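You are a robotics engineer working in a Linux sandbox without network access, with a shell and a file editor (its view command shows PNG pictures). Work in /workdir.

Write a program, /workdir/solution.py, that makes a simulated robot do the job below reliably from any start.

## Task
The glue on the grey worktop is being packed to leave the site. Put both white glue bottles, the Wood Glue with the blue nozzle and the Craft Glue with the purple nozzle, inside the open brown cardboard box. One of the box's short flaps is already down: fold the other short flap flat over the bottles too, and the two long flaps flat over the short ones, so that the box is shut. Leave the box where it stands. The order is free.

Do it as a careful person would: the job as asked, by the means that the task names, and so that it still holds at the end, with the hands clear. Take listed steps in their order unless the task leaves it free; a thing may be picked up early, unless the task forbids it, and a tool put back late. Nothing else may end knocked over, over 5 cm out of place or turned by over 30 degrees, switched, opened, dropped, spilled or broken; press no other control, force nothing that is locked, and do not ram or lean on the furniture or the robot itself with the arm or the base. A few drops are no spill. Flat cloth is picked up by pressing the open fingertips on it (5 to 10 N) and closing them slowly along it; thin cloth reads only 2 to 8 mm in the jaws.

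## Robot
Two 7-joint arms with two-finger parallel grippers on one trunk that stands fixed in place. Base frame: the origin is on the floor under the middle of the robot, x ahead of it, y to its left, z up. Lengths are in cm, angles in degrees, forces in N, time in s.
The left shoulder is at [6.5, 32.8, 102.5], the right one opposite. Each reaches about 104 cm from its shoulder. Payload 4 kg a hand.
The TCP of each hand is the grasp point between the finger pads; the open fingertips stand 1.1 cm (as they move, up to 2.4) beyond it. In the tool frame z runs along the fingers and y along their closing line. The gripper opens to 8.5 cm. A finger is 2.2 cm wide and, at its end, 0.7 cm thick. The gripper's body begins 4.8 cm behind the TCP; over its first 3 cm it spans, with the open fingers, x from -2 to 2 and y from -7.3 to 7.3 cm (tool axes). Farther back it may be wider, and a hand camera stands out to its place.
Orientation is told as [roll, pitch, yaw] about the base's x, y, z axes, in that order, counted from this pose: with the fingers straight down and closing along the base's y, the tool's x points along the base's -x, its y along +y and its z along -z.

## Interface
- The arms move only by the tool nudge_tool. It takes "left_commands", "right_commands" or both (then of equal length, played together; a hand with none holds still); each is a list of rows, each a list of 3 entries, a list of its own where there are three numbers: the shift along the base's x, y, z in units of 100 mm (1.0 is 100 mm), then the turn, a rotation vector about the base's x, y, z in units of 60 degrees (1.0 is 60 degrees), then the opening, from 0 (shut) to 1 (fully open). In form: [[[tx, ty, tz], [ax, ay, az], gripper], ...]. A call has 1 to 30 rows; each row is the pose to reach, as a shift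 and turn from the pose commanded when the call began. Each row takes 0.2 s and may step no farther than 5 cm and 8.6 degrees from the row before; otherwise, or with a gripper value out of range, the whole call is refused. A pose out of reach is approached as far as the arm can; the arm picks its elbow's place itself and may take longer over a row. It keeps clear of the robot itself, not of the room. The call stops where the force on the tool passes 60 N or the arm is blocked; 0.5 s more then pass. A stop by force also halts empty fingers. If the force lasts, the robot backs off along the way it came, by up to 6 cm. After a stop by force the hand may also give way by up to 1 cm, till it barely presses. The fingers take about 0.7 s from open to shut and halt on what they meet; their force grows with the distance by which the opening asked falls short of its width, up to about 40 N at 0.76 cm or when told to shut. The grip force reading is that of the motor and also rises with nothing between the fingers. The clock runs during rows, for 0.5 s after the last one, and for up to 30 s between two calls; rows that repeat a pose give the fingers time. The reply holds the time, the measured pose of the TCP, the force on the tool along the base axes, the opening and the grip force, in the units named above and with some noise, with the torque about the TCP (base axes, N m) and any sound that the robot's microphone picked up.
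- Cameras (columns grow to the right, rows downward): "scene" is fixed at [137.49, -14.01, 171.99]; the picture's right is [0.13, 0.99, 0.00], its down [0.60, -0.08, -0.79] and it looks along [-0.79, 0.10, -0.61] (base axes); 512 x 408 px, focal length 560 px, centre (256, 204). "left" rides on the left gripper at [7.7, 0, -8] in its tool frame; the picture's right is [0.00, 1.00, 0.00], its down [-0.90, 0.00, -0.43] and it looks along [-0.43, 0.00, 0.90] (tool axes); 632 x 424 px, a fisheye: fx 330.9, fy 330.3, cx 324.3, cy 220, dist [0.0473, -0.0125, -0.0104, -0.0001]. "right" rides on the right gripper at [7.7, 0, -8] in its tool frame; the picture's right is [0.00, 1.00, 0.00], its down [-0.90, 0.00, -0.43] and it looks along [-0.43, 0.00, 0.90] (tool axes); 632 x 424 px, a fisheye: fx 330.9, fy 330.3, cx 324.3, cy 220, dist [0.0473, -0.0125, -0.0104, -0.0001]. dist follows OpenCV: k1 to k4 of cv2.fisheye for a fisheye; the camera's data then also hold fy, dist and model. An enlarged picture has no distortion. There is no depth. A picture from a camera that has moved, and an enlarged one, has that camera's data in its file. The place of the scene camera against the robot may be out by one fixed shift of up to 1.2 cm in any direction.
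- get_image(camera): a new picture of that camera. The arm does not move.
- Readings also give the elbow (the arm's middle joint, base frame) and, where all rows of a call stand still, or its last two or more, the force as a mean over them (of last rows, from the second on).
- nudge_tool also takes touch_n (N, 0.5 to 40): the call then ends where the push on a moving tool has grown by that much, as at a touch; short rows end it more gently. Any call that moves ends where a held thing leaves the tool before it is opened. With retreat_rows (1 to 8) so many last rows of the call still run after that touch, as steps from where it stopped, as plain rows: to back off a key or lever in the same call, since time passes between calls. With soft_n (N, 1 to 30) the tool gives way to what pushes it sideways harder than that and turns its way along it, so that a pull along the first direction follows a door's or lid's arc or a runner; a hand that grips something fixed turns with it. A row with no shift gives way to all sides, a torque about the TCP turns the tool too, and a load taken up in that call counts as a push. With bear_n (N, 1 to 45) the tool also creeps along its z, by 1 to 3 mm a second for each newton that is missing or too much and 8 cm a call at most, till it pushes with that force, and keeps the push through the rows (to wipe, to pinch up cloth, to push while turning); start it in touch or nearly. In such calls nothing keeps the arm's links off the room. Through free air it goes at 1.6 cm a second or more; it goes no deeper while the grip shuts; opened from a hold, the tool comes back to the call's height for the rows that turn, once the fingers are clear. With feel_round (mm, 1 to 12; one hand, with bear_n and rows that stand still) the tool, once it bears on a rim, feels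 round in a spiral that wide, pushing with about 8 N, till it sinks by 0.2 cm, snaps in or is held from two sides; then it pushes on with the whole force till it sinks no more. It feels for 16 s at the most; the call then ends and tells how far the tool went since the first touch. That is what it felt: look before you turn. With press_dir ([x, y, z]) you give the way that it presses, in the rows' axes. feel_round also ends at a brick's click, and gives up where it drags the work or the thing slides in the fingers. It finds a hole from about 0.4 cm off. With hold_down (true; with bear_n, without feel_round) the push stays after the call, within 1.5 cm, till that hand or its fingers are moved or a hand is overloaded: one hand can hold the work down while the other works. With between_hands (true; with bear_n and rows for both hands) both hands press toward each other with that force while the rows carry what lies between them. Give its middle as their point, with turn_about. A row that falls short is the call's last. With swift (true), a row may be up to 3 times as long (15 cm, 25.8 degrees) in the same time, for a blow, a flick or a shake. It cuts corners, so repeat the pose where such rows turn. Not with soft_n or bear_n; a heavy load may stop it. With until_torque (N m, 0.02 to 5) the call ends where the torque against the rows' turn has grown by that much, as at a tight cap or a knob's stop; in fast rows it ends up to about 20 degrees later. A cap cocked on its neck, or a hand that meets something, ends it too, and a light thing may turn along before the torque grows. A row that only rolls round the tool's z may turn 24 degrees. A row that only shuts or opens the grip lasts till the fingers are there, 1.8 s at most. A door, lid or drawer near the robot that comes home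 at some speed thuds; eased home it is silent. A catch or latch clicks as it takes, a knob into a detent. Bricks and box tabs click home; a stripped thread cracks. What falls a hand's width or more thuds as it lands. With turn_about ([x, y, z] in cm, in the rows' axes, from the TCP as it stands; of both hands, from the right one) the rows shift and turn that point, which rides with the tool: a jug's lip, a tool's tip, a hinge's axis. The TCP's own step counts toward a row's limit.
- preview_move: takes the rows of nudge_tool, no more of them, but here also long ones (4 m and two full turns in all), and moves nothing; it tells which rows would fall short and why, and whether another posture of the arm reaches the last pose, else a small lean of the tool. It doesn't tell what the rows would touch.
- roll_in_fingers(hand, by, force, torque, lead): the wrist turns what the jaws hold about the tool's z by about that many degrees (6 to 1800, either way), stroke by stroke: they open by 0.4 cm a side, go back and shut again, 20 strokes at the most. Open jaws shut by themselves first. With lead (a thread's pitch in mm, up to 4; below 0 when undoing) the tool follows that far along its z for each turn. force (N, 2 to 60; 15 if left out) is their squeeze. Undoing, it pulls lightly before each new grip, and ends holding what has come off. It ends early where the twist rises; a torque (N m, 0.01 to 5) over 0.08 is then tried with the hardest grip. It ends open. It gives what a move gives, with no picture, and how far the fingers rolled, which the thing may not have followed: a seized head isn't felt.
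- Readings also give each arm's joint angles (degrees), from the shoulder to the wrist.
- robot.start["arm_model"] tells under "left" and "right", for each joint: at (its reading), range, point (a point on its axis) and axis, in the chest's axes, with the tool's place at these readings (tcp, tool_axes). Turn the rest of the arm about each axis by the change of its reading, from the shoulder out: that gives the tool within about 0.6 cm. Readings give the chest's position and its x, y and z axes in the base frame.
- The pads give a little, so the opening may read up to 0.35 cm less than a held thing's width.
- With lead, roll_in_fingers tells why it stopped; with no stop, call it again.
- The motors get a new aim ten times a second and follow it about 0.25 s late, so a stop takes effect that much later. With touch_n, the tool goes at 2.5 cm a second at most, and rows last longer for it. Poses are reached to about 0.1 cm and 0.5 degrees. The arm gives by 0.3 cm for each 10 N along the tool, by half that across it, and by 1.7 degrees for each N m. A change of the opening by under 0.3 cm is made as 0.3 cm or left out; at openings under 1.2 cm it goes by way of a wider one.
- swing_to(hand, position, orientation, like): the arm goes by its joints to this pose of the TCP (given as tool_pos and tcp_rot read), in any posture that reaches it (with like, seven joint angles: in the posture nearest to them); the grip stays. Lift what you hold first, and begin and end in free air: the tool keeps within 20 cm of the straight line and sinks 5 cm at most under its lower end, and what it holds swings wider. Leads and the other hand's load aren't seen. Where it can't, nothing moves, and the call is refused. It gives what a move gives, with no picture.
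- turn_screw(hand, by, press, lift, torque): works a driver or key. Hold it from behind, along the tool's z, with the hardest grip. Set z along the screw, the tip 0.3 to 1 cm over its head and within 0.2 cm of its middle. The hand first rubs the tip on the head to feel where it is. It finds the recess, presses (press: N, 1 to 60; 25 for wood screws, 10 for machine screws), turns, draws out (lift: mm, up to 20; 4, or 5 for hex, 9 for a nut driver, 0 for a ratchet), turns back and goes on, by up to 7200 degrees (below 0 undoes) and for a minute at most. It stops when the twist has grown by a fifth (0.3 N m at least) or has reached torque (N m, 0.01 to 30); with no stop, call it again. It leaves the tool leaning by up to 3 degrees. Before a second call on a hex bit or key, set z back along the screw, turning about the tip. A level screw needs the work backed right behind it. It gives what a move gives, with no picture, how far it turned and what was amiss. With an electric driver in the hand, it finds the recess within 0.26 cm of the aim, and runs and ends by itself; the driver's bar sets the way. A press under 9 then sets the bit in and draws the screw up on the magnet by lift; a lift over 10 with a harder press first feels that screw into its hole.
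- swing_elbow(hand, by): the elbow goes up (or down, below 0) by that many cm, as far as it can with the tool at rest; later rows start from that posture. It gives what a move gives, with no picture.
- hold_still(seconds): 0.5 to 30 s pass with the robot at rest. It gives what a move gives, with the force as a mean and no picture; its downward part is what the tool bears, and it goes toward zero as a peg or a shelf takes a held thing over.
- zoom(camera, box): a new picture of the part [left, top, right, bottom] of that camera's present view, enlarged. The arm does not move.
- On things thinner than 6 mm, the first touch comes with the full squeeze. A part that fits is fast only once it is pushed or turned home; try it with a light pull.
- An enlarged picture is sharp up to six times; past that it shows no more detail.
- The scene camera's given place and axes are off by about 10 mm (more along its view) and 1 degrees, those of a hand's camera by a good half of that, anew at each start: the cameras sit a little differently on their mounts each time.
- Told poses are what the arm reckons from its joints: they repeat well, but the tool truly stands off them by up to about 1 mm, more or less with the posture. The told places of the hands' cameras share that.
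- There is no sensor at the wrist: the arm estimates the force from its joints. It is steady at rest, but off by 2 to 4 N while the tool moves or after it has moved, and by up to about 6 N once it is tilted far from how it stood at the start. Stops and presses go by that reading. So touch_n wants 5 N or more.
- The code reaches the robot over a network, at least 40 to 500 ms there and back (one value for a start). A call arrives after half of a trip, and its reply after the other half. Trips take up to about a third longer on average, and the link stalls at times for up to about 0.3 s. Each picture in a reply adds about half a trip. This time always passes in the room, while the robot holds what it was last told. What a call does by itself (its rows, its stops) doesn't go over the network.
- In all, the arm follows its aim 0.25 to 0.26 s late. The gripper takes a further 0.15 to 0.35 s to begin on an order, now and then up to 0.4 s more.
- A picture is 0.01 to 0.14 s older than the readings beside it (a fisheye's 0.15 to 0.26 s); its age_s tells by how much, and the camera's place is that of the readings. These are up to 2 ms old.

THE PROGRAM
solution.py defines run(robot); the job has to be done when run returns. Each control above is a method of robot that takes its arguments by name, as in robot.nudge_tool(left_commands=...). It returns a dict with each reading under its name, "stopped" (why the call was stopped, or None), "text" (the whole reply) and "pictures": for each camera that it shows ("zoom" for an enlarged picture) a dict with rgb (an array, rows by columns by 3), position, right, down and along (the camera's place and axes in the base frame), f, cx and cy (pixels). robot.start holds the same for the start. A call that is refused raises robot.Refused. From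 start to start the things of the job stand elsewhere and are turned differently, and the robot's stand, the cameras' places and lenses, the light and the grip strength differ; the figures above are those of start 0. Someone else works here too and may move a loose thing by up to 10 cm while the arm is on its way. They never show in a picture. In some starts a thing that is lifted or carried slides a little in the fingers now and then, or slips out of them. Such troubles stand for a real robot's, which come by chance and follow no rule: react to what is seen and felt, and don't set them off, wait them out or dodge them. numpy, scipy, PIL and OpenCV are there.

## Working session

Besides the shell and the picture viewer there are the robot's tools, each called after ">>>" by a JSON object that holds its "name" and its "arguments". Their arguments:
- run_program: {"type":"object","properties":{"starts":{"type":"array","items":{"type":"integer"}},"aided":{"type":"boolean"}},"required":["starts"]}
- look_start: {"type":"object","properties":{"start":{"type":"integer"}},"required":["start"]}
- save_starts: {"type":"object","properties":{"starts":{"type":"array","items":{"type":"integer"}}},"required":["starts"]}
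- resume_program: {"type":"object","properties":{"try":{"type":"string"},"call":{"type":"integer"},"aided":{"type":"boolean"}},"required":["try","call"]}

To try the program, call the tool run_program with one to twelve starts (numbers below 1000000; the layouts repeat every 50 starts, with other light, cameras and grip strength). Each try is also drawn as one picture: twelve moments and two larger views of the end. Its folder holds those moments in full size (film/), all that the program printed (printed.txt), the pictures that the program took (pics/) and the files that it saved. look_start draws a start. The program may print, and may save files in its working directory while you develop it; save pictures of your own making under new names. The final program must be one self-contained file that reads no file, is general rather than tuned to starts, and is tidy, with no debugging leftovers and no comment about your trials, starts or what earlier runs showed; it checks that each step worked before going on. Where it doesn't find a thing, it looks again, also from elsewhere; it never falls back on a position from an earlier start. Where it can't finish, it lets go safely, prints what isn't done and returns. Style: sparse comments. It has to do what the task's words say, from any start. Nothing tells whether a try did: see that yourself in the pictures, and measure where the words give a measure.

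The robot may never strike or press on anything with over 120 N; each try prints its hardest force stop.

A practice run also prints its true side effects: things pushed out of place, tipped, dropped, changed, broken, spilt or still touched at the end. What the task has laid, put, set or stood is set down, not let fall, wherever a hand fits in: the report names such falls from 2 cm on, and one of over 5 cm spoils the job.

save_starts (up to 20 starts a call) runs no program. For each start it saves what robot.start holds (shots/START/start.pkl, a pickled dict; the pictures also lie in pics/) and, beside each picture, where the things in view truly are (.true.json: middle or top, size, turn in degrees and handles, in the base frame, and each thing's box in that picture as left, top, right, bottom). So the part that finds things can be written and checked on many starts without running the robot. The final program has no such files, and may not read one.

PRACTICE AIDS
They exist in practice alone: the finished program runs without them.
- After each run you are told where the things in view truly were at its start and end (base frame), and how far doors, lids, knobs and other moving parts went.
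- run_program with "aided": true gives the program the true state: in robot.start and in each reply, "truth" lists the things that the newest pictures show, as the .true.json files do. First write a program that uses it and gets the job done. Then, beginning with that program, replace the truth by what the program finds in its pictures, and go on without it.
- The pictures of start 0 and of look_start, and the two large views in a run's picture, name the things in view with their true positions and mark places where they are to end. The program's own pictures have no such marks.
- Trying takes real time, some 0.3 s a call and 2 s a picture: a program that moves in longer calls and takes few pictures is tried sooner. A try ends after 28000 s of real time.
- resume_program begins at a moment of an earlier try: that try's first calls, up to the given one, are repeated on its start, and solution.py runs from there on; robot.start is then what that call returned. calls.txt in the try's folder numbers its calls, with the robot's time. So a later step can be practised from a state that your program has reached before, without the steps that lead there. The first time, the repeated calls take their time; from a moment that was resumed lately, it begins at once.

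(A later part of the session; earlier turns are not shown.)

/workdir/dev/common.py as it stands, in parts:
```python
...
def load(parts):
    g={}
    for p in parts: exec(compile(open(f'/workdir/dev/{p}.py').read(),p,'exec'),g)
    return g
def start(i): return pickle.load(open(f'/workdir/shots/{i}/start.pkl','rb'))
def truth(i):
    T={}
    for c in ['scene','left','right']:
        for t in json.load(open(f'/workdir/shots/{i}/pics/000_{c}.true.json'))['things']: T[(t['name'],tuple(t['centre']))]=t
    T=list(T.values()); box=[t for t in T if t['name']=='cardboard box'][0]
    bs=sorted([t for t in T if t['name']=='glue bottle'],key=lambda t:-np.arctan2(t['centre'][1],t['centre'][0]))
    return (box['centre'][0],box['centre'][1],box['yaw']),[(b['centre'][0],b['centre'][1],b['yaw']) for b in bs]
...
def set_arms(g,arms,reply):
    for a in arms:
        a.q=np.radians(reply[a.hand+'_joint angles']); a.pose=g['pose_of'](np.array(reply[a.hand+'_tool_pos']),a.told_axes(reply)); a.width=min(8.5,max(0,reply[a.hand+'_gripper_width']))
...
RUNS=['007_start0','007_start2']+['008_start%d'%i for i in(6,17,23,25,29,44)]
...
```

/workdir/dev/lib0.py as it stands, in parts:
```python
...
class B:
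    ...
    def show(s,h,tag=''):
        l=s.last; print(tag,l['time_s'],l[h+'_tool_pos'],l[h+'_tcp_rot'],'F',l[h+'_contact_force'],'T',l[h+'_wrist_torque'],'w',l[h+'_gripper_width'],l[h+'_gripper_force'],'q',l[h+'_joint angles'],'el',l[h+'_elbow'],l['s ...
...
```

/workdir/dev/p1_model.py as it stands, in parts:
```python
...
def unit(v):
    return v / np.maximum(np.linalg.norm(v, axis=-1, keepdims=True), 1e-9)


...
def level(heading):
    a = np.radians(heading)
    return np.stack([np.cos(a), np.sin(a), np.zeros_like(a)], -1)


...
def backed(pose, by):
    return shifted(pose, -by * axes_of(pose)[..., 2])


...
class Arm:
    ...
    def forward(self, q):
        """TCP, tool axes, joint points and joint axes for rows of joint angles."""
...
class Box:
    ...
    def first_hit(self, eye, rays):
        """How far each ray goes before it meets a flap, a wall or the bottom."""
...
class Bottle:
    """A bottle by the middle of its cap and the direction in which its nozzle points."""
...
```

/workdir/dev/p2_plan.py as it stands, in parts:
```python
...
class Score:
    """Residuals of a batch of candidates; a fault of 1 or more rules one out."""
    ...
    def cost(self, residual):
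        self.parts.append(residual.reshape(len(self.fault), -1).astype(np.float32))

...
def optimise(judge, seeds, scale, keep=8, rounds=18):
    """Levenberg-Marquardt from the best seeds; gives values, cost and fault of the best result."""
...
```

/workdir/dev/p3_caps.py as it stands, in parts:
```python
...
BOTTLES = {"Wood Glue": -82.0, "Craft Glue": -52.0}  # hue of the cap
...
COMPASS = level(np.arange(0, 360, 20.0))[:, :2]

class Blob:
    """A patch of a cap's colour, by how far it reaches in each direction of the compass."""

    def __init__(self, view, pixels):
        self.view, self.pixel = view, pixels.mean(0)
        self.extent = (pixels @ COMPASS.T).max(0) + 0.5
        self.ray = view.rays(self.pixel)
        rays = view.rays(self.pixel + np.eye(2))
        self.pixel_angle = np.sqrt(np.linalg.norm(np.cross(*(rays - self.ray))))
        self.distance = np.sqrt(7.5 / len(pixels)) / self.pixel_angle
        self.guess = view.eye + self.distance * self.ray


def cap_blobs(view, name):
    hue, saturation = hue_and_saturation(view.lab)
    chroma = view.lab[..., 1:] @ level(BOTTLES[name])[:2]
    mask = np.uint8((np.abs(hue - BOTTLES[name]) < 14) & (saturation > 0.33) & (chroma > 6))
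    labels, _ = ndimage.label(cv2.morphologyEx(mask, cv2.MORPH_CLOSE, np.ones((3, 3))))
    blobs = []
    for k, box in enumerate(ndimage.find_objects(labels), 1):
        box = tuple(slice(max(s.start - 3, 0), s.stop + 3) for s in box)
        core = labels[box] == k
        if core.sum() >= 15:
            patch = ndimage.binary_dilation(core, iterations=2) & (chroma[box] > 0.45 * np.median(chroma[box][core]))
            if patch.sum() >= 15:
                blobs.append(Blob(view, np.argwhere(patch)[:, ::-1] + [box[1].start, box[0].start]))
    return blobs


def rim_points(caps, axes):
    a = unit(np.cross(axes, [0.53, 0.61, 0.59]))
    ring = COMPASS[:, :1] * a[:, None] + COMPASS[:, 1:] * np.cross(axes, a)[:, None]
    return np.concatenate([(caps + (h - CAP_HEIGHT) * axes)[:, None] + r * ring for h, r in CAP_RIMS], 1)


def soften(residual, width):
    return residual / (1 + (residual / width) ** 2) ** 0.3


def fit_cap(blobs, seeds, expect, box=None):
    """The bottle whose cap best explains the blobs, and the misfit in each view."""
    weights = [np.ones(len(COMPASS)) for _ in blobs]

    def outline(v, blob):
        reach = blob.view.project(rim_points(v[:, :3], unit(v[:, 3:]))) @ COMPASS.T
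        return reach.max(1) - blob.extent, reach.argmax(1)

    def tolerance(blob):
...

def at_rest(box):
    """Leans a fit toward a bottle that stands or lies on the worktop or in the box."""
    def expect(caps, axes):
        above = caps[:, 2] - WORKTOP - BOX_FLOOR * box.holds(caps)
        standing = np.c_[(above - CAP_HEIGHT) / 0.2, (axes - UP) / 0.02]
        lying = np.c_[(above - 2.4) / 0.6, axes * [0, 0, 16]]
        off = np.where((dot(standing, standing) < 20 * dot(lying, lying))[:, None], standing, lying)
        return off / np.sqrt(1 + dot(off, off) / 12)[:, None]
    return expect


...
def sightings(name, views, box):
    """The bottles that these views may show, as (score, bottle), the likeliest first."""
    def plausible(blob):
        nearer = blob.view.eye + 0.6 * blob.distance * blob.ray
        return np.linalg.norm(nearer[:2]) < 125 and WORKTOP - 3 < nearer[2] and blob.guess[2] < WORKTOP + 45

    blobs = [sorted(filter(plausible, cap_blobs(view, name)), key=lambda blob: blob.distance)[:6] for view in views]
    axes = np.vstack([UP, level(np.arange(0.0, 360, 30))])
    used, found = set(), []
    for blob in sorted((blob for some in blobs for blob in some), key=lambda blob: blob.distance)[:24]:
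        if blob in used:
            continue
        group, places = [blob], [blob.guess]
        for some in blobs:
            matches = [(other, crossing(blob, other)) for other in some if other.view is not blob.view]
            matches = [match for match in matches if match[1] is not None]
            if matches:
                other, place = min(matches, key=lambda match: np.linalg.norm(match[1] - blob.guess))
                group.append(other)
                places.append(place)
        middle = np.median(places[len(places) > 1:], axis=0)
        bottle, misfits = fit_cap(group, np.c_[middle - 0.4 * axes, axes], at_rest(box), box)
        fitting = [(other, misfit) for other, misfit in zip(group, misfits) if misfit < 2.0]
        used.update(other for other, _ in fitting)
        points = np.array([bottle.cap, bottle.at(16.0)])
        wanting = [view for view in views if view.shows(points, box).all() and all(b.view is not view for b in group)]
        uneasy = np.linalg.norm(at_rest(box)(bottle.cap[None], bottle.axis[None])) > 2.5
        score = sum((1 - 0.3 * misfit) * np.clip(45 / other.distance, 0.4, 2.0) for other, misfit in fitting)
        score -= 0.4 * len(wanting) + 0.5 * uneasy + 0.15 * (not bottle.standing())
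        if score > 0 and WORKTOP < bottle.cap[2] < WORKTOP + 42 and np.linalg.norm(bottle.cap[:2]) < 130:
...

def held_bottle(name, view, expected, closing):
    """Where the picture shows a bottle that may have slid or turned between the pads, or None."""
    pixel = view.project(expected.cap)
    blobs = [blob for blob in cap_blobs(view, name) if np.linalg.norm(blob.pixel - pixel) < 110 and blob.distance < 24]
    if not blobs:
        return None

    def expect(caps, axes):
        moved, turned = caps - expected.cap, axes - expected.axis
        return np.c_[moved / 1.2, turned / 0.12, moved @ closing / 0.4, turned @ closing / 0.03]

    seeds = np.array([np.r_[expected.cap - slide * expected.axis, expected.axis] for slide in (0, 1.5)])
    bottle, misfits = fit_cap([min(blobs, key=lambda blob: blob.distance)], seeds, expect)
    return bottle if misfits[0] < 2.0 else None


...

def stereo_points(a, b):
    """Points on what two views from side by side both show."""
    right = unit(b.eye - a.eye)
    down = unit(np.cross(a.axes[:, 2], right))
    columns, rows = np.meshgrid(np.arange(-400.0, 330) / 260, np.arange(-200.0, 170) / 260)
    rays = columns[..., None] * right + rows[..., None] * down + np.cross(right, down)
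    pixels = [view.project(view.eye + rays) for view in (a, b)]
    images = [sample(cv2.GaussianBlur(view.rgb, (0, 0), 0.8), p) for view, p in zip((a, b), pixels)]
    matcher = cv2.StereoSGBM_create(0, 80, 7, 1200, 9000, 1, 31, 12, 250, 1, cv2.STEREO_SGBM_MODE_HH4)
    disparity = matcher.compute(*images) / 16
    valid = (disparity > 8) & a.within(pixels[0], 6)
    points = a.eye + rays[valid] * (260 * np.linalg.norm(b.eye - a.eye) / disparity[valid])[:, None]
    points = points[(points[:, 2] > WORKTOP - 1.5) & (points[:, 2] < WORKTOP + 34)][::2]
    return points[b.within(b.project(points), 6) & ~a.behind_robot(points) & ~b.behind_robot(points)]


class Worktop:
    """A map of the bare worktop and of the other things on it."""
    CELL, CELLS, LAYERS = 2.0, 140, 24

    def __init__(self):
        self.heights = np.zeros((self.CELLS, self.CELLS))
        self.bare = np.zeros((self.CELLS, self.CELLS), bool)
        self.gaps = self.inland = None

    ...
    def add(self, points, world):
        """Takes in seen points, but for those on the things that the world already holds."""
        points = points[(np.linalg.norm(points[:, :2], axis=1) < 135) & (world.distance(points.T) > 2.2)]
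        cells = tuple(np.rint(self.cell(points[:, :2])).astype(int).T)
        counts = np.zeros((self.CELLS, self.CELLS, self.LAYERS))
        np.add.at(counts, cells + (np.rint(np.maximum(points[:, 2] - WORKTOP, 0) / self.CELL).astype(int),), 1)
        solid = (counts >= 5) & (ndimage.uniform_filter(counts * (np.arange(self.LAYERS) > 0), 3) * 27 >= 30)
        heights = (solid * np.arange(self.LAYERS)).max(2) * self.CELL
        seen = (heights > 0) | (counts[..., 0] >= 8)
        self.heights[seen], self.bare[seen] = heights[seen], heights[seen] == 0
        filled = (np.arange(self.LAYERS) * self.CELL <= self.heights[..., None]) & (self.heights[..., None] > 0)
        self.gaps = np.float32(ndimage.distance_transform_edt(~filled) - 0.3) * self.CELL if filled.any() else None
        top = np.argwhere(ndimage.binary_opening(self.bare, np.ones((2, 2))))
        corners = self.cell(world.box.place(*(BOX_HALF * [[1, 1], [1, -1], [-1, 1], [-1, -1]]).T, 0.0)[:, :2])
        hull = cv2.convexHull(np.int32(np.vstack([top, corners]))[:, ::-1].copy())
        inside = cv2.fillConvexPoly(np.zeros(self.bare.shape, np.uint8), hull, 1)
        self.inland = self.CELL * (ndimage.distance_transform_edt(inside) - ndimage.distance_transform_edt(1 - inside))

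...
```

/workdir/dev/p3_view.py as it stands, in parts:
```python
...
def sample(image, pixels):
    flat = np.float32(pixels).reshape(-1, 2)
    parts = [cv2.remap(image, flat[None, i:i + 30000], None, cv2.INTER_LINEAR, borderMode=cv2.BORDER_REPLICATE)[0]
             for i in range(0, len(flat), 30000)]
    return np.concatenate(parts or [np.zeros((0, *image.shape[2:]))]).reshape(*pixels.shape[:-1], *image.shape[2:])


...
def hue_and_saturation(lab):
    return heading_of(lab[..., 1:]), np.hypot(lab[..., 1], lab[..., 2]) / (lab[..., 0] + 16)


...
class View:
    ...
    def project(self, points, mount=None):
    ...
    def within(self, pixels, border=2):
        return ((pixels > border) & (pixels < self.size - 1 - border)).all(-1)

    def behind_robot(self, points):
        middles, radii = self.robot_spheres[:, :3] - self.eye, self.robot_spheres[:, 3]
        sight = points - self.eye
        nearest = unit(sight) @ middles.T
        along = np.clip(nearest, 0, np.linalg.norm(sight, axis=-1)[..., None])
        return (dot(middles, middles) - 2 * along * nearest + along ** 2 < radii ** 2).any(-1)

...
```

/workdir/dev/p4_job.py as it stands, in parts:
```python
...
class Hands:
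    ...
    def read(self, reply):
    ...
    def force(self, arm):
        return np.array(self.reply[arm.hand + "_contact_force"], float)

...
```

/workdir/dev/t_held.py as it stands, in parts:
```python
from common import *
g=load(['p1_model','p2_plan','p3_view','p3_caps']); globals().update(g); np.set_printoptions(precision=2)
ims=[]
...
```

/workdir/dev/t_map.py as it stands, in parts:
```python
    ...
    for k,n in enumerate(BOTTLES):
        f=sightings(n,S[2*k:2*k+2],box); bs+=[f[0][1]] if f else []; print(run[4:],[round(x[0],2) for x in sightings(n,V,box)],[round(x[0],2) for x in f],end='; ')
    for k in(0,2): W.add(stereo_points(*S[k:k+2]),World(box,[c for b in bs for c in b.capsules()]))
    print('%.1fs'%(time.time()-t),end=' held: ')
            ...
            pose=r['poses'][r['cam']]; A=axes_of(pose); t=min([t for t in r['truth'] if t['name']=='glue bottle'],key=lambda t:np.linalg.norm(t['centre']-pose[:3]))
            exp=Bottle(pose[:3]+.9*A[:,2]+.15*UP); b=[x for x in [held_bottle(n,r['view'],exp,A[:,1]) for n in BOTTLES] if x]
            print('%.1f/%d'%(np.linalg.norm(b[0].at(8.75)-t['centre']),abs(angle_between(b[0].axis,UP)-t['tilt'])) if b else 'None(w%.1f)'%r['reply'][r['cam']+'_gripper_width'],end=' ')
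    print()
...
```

View /tmp/m.png

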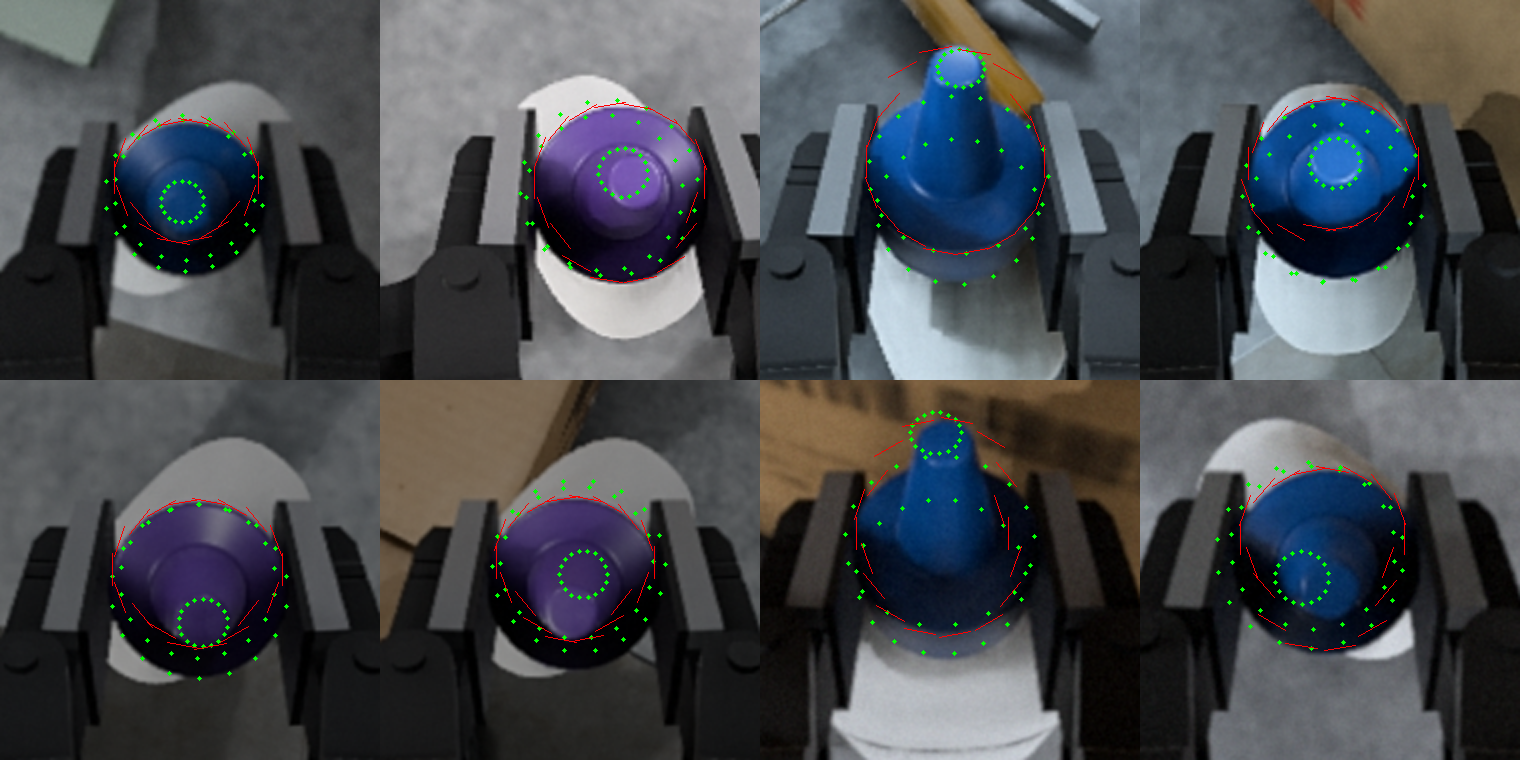

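```bash
cd /workdir/dev; python3 - <<'EOF'
s=open('p3_caps.py').read()
a=s.index('class Blob'); b=s.index('def rim_points')
s=s[:a]+'''class Blob:
    """A patch of a cap's colour, by how far it reaches in each direction of the compass."""

    def __init__(self, view, pixels, box):
        self.view, self.pixel = view, pixels.mean(0)
        self.ray = view.rays(self.pixel)
        pixel_angle = np.sqrt(np.linalg.norm(np.cross(*(view.rays(self.pixel + np.eye(2)) - self.ray))))
        self.distance = np.sqrt(7.5 / len(pixels)) / pixel_angle
        self.guess = view.eye + self.distance * self.ray
        self.tolerance = 0.45 + 0.045 / (self.distance * pixel_angle)
        farthest = pixels[np.argmax(pixels @ COMPASS.T, 0)]
        self.extent = dot(farthest, COMPASS) + 0.5
        # the cap may go on where it fades into shadow or passes behind something
        beyond = farthest + 3 * COMPASS
        light = view.lab[..., 0]
        fading = sample(light, beyond) < min(0.6 * np.median(sample(light, pixels)), 16)
        hidden = box.first_hit(view.eye, view.rays(beyond)) < 0.85 * self.distance - 2
        self.sure = view.within(beyond) & ~fading & ~hidden

    def misses(self, rims):
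        miss = (self.view.project(rims) @ COMPASS.T).max(1) - self.extent
        return np.where(self.sure | (miss < 0), miss, 0.4 * np.log1p(np.abs(miss) / self.tolerance) * self.tolerance)


def cap_blobs(view, name, box):
    hue, saturation = hue_and_saturation(view.lab)
    chroma = view.lab[..., 1:] @ level(BOTTLES[name])[:2]
    mask = np.uint8((np.abs(hue - BOTTLES[name]) < 14) & (saturation > 0.33) & (chroma > 6))
    labels, _ = ndimage.label(cv2.morphologyEx(mask, cv2.MORPH_CLOSE, np.ones((3, 3))))
    blobs = []
    for k, window in enumerate(ndimage.find_objects(labels), 1):
        window = tuple(slice(max(s.start - 3, 0), s.stop + 3) for s in window)
        core, strength = labels[window] == k, chroma[window]
        if core.sum() >= 15:
            patch = ndimage.binary_dilation(core, iterations=2) & (strength > 0.45 * ndimage.maximum_filter(strength, 5))
            patch = ndimage.binary_opening(patch & (strength > 0.25 * np.median(strength[core])), np.ones((2, 2)))
            if patch.sum() >= 15:
                blobs.append(Blob(view, np.argwhere(patch)[:, ::-1] + [window[1].start, window[0].start], box))
    return sorted(blobs, key=lambda blob: blob.distance)


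'''+s[b:]
a=s.index('def fit_cap'); b=s.index('def at_rest')
s=s[:a]+'''def fit_cap(blobs, seeds, expect):
    """The bottle whose cap best explains the blobs, and the misfit in each view."""
    def judge(v):
        score, axes = Score(len(v)), unit(v[:, 3:])
        score.cost(10 * (np.linalg.norm(v[:, 3:], axis=1) - 1))
        score.cost(expect(v[:, :3], axes))
        rims = rim_points(v[:, :3], axes)
        for blob in blobs:
            score.cost(0.6 * soften(blob.misses(rims) / blob.tolerance, 1.5))
        return score

    v = optimise(judge, seeds, np.array([0.6, 0.6, 0.6, 0.2, 0.2, 0.2]), min(5, len(seeds)), 16)[0]
    rims = rim_points(v[None, :3], unit(v[None, 3:]))
    misfits = [np.hypot(np.sqrt(np.mean(blob.misses(rims) ** 2)) / blob.tolerance, 2 * (1 - blob.sure.mean()))
               for blob in blobs]
    return Bottle(v[:3], v[3:]), misfits


'''+s[b:]
s=s.replace("blobs = [sorted(filter(plausible, cap_blobs(view, name)), key=lambda blob: blob.distance)[:6] for view in views]","blobs = [list(filter(plausible, cap_blobs(view, name, box)))[:6] for view in views]").replace("at_rest(box), box)","at_rest(box))")
s=s.replace("def held_bottle(name, view, expected, closing):","def held_bottle(name, view, box, expected, closing):").replace("cap_blobs(view, name) if np.linalg.norm(blob.pixel - pixel) < 110 and blob.distance < 24]","cap_blobs(view, name, box) if np.linalg.norm(blob.pixel - pixel) < 110 and blob.distance < 24]").replace("[min(blobs, key=lambda blob: blob.distance)]","blobs[:1]")
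s=s.replace("moved / 1.2, turned / 0.12,","moved / 1.2, turned / 0.06,")
s=s.replace('''def stereo_points(a, b):
    """Points on what two views from side by side both show."""''','''def stereo_points(a, b, box):
    """Points on what two views from side by side both show, the box left out."""''')
a=s.index("    valid = (disparity > 8)"); b=s.index("class Worktop")
s=s[:a]+'''    rays, disparity, pixels, colours = rays[::2], disparity[::2], pixels[0][::2], sample(a.lab, pixels[0][::2])
    on_box = ndimage.binary_dilation(box.first_hit(a.eye, unit(rays)) < 200, iterations=3)
    valid = (disparity > 8) & a.within(pixels, 6) & ~on_box
    rays, disparity, span = rays[valid], disparity[valid], 260 * np.linalg.norm(b.eye - a.eye)
    # the worktop's known height takes out the small turn between the two views
    excess = disparity - span * rays[:, 2] / (WORKTOP - a.eye[2])
    level_with, offset = np.abs(excess) < 2.5, 0.0
    terms = np.c_[np.ones(len(rays)), rays @ right, rays @ down]
    if level_with.sum() > 3000:
        offset = np.median(excess[level_with])
        for width in (1.0, 0.6, 0.4):
            level_with = np.abs(excess - offset) < width
            offset = terms @ np.linalg.lstsq(terms[level_with], excess[level_with], rcond=None)[0]
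    points = a.eye + rays * (span / (disparity - offset))[:, None]
    points = points[(points[:, 2] > WORKTOP - 1.5) & (points[:, 2] < WORKTOP + 34)]
    return points[b.within(b.project(points), 6) & ~a.behind_robot(points) & ~b.behind_robot(points)]


'''+s[b:]
s=s.replace(", pixels, colours = rays[::2], disparity[::2], pixels[0][::2], sample(a.lab, pixels[0][::2])",", pixels = rays[::2], disparity[::2], pixels[0][::2]")
s=s.replace("np.rint(np.maximum(points[:, 2] - WORKTOP, 0) / self.CELL)","np.rint(np.maximum(points[:, 2] - WORKTOP - 0.3, 0) / self.CELL)").replace("counts[..., 0] >= 8","counts[..., 0] >= 4")
open('p3_caps.py','w').write(s)
s=open('t_map.py').read()
s=s.replace("stereo_points(*S[k:k+2])","stereo_points(*S[k:k+2],box)").replace("held_bottle(n,r['view'],exp","held_bottle(n,r['view'],box,exp").replace("round(x[0],2)","round(float(x[0]),1)").replace("'%.1f/%d'%(np.linalg.norm(b[0].at(8.75)-t['centre']),","'%.1f/%d'%(b[0].at(8.75)[2]-t['centre'][2],")
open('t_map.py','w').write(s)
EOF
python3 t_map.py
```

```text
start0 [2.2, 2.2] [2.0]; start0 [2.9, 2.9] [2.0]; 1.2s held: -0.1/0 -0.1/5 -0.3/4 -0.1/4 -0.0/0 0.1/0 -0.2/1 0.2/3 0.3/3 0.1/0 
start2 [1.7] [1.9]; start2 [1.7] [2.2]; 0.9s held: -0.3/0 0.1/0 0.1/8 0.3/2 -0.1/0 0.0/0 0.1/0 -0.2/9 -0.4/3 -0.1/0 
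start6 [1.3] [2.2]; start6 [0.8] [2.1]; 0.9s held: -0.2/0 -0.2/0 None(w3.0) 0.1/0 -0.0/0 None(w2.8) 0.1/0 0.4/1 None(w1.4) 
start17 [0.4] [1.3]; start17 [0.7] [1.7]; 0.8s held: 0.3/0 
start23 [0.5] [1.9]; start23 [2.5, 2.5] [2.0]; 1.0s held: 0.2/1 0.3/0 0.2/0 0.3/0 0.3/0 -0.1/0 0.2/2 None(w2.9) None(w2.9) None(w2.9) 1.2/0 0.5/1 1.0/4 0.3/6 None(w0.8) 
start25 [1.4] [1.8]; start25 [1.1] [2.2]; 0.9s held: 0.7/2 0.2/2 
start29 [0.5, 0.5] [2.0]; start29 [1.3] [2.2]; 0.9s held: -0.1/4 -0.0/2 -0.0/2 0.0/1 0.1/1 -0.2/0 -0.1/3 -0.1/3 0.1/0 None(w2.9) 0.2/0 0.0/0 0.2/2 0.2/9 0.1/0 
start44 [] [1.5]; start44 [0.8] [2.2]; 0.9s held: -0.7/1 -0.1/3 -0.2/3 -0.1/2 -0.1/1 -0.1/0 None(w0.0) 
```

View /tmp/m.png

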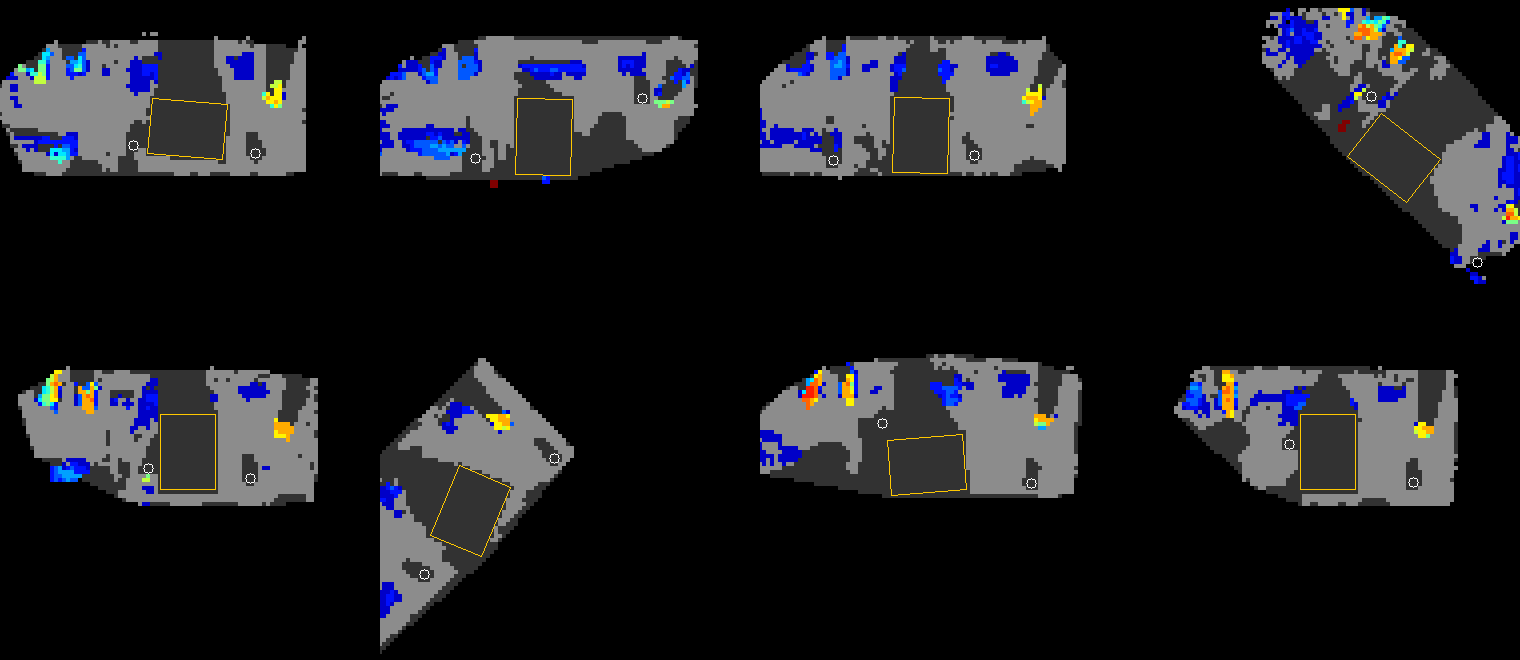

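```bash
cd /workdir/dev; python3 - <<'EOF'
from common import *
for run in RUNS:
    rec=pickle.load(open(f'/workdir/runs/{run}/rec.pkl','rb')); i=int(run.split('start')[1]); b,bs=truth(i); seen={}
    for r in rec:
        for t in r['truth']:
            if 'moves' in t: continue
            c=np.array(t['centre'])
            if t['name']=='glue bottle':
                if r['caller'].startswith(('look/meas','survey')) and min(np.hypot(*(c[:2]-x[:2])) for x in bs)>.3: print(run,r['reply']['time_s'],t['name'],c)
            elif np.linalg.norm(seen.setdefault(t['name'],c)-c)>.5: print(run,r['reply']['time_s'],t['name'],seen[t['name']],c); seen[t['name']]=c
print([t for t in pickle.load(open('/workdir/runs/008_start44/rec.pkl','rb'))[-2]['truth'] if 'bottle' in t['name']])
print([ (t['name'],t['centre'],t.get('size')) for r in pickle.load(open('/workdir/runs/008_start44/rec.pkl','rb'))[7:11:2] for t in r['truth'] if 'moves' not in t and 'box' not in t['name']])
EOF
```

```text
[{'name': 'glue bottle', 'centre': [89.6, 32.6, 92.1], 'size': [6.6, 4.2, 17.5], 'yaw': 95.0, 'tilt': 90, 'foot_top_z': [89.9, 94.3]}, {'name': 'glue bottle', 'centre': [62.8, -42.4, 98.7], 'size': [6.6, 4.2, 17.5], 'yaw': -106.0, 'tilt': 0, 'foot_top_z': [90.0, 107.5]}]
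[('glue bottle', [82.0, 18.9, 98.7], [6.6, 4.2, 17.5]), ('glue bottle', [62.8, -42.4, 98.7], [6.6, 4.2, 17.5]), ('glue bottle', [82.0, 18.9, 98.7], [6.6, 4.2, 17.5]), ('glue bottle', [62.8, -42.4, 98.7], [6.6, 4.2, 17.5])]
```

```bash
cd /workdir/dev; python3 - <<'EOF'
from common import *
g=load(['p1_model']); globals().update(g); np.set_printoptions(precision=2)
for run,k in(('008_start17',(-5,-4)),('008_start23',(-4,))):
    rec=pickle.load(open(f'/workdir/runs/{run}/rec.pkl','rb')); s=start(int(run[9:])); arms=[Arm(s,h) for h in HANDS]
    for j in k:
        r=rec[j]; set_arms(g,arms,r['reply']); a=arms[HANDS.index(r['cam'])]
        print(r['caller'],a.pose,np.degrees(a.q),np.linalg.norm(backed(a.pose,WRIST_BACK)[:3]-a.shoulder).round(2),r['reply'][a.hand+'_contact_force'],r['reply'][a.hand+'_elbow'])
print(np.degrees(a.range).T)
P=a.forward(np.zeros((1,7)))[2][0]; print(np.linalg.norm(P[5]-a.shoulder), np.linalg.norm(P[3]-a.shoulder),np.linalg.norm(P[5]-P[3]))
EOF
```

```text
close_in/fetch [ 89.87 -20.96 104.04 -40.41  74.4   -0.08] [ 22.9  71.7 -31.9  29.5  15.3   8.8  15.4] 70.98 [-3.9, 1.3, -2.9] [43.01, 18.1, 115.99]
in_hand/fetch [ 89.91 -20.88 104.64 -40.46  73.3   -0.39] [ 23.3  71.5 -31.5  27.5  15.   11.8  15.1] 71.31 [-3.1, 1.2, -6.1] [42.81, 17.8, 116.1]
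in_hand/fetch [ 78.57  -2.28 109.61  36.73  35.    -0.71] [ 14.3  47.4 -15.1  36.7   2.6  62.9  15.7] 69.75 [-0.4, 0.8, 15.9] [35.99, -25.9, 131.08]
[[-175. -126. -175.    2. -175. -117. -175.]
 [ 175.  126.  175.  145.  175.  117.  175.]]
73.51701376750802 42.081514777307916 31.4457769557413
```

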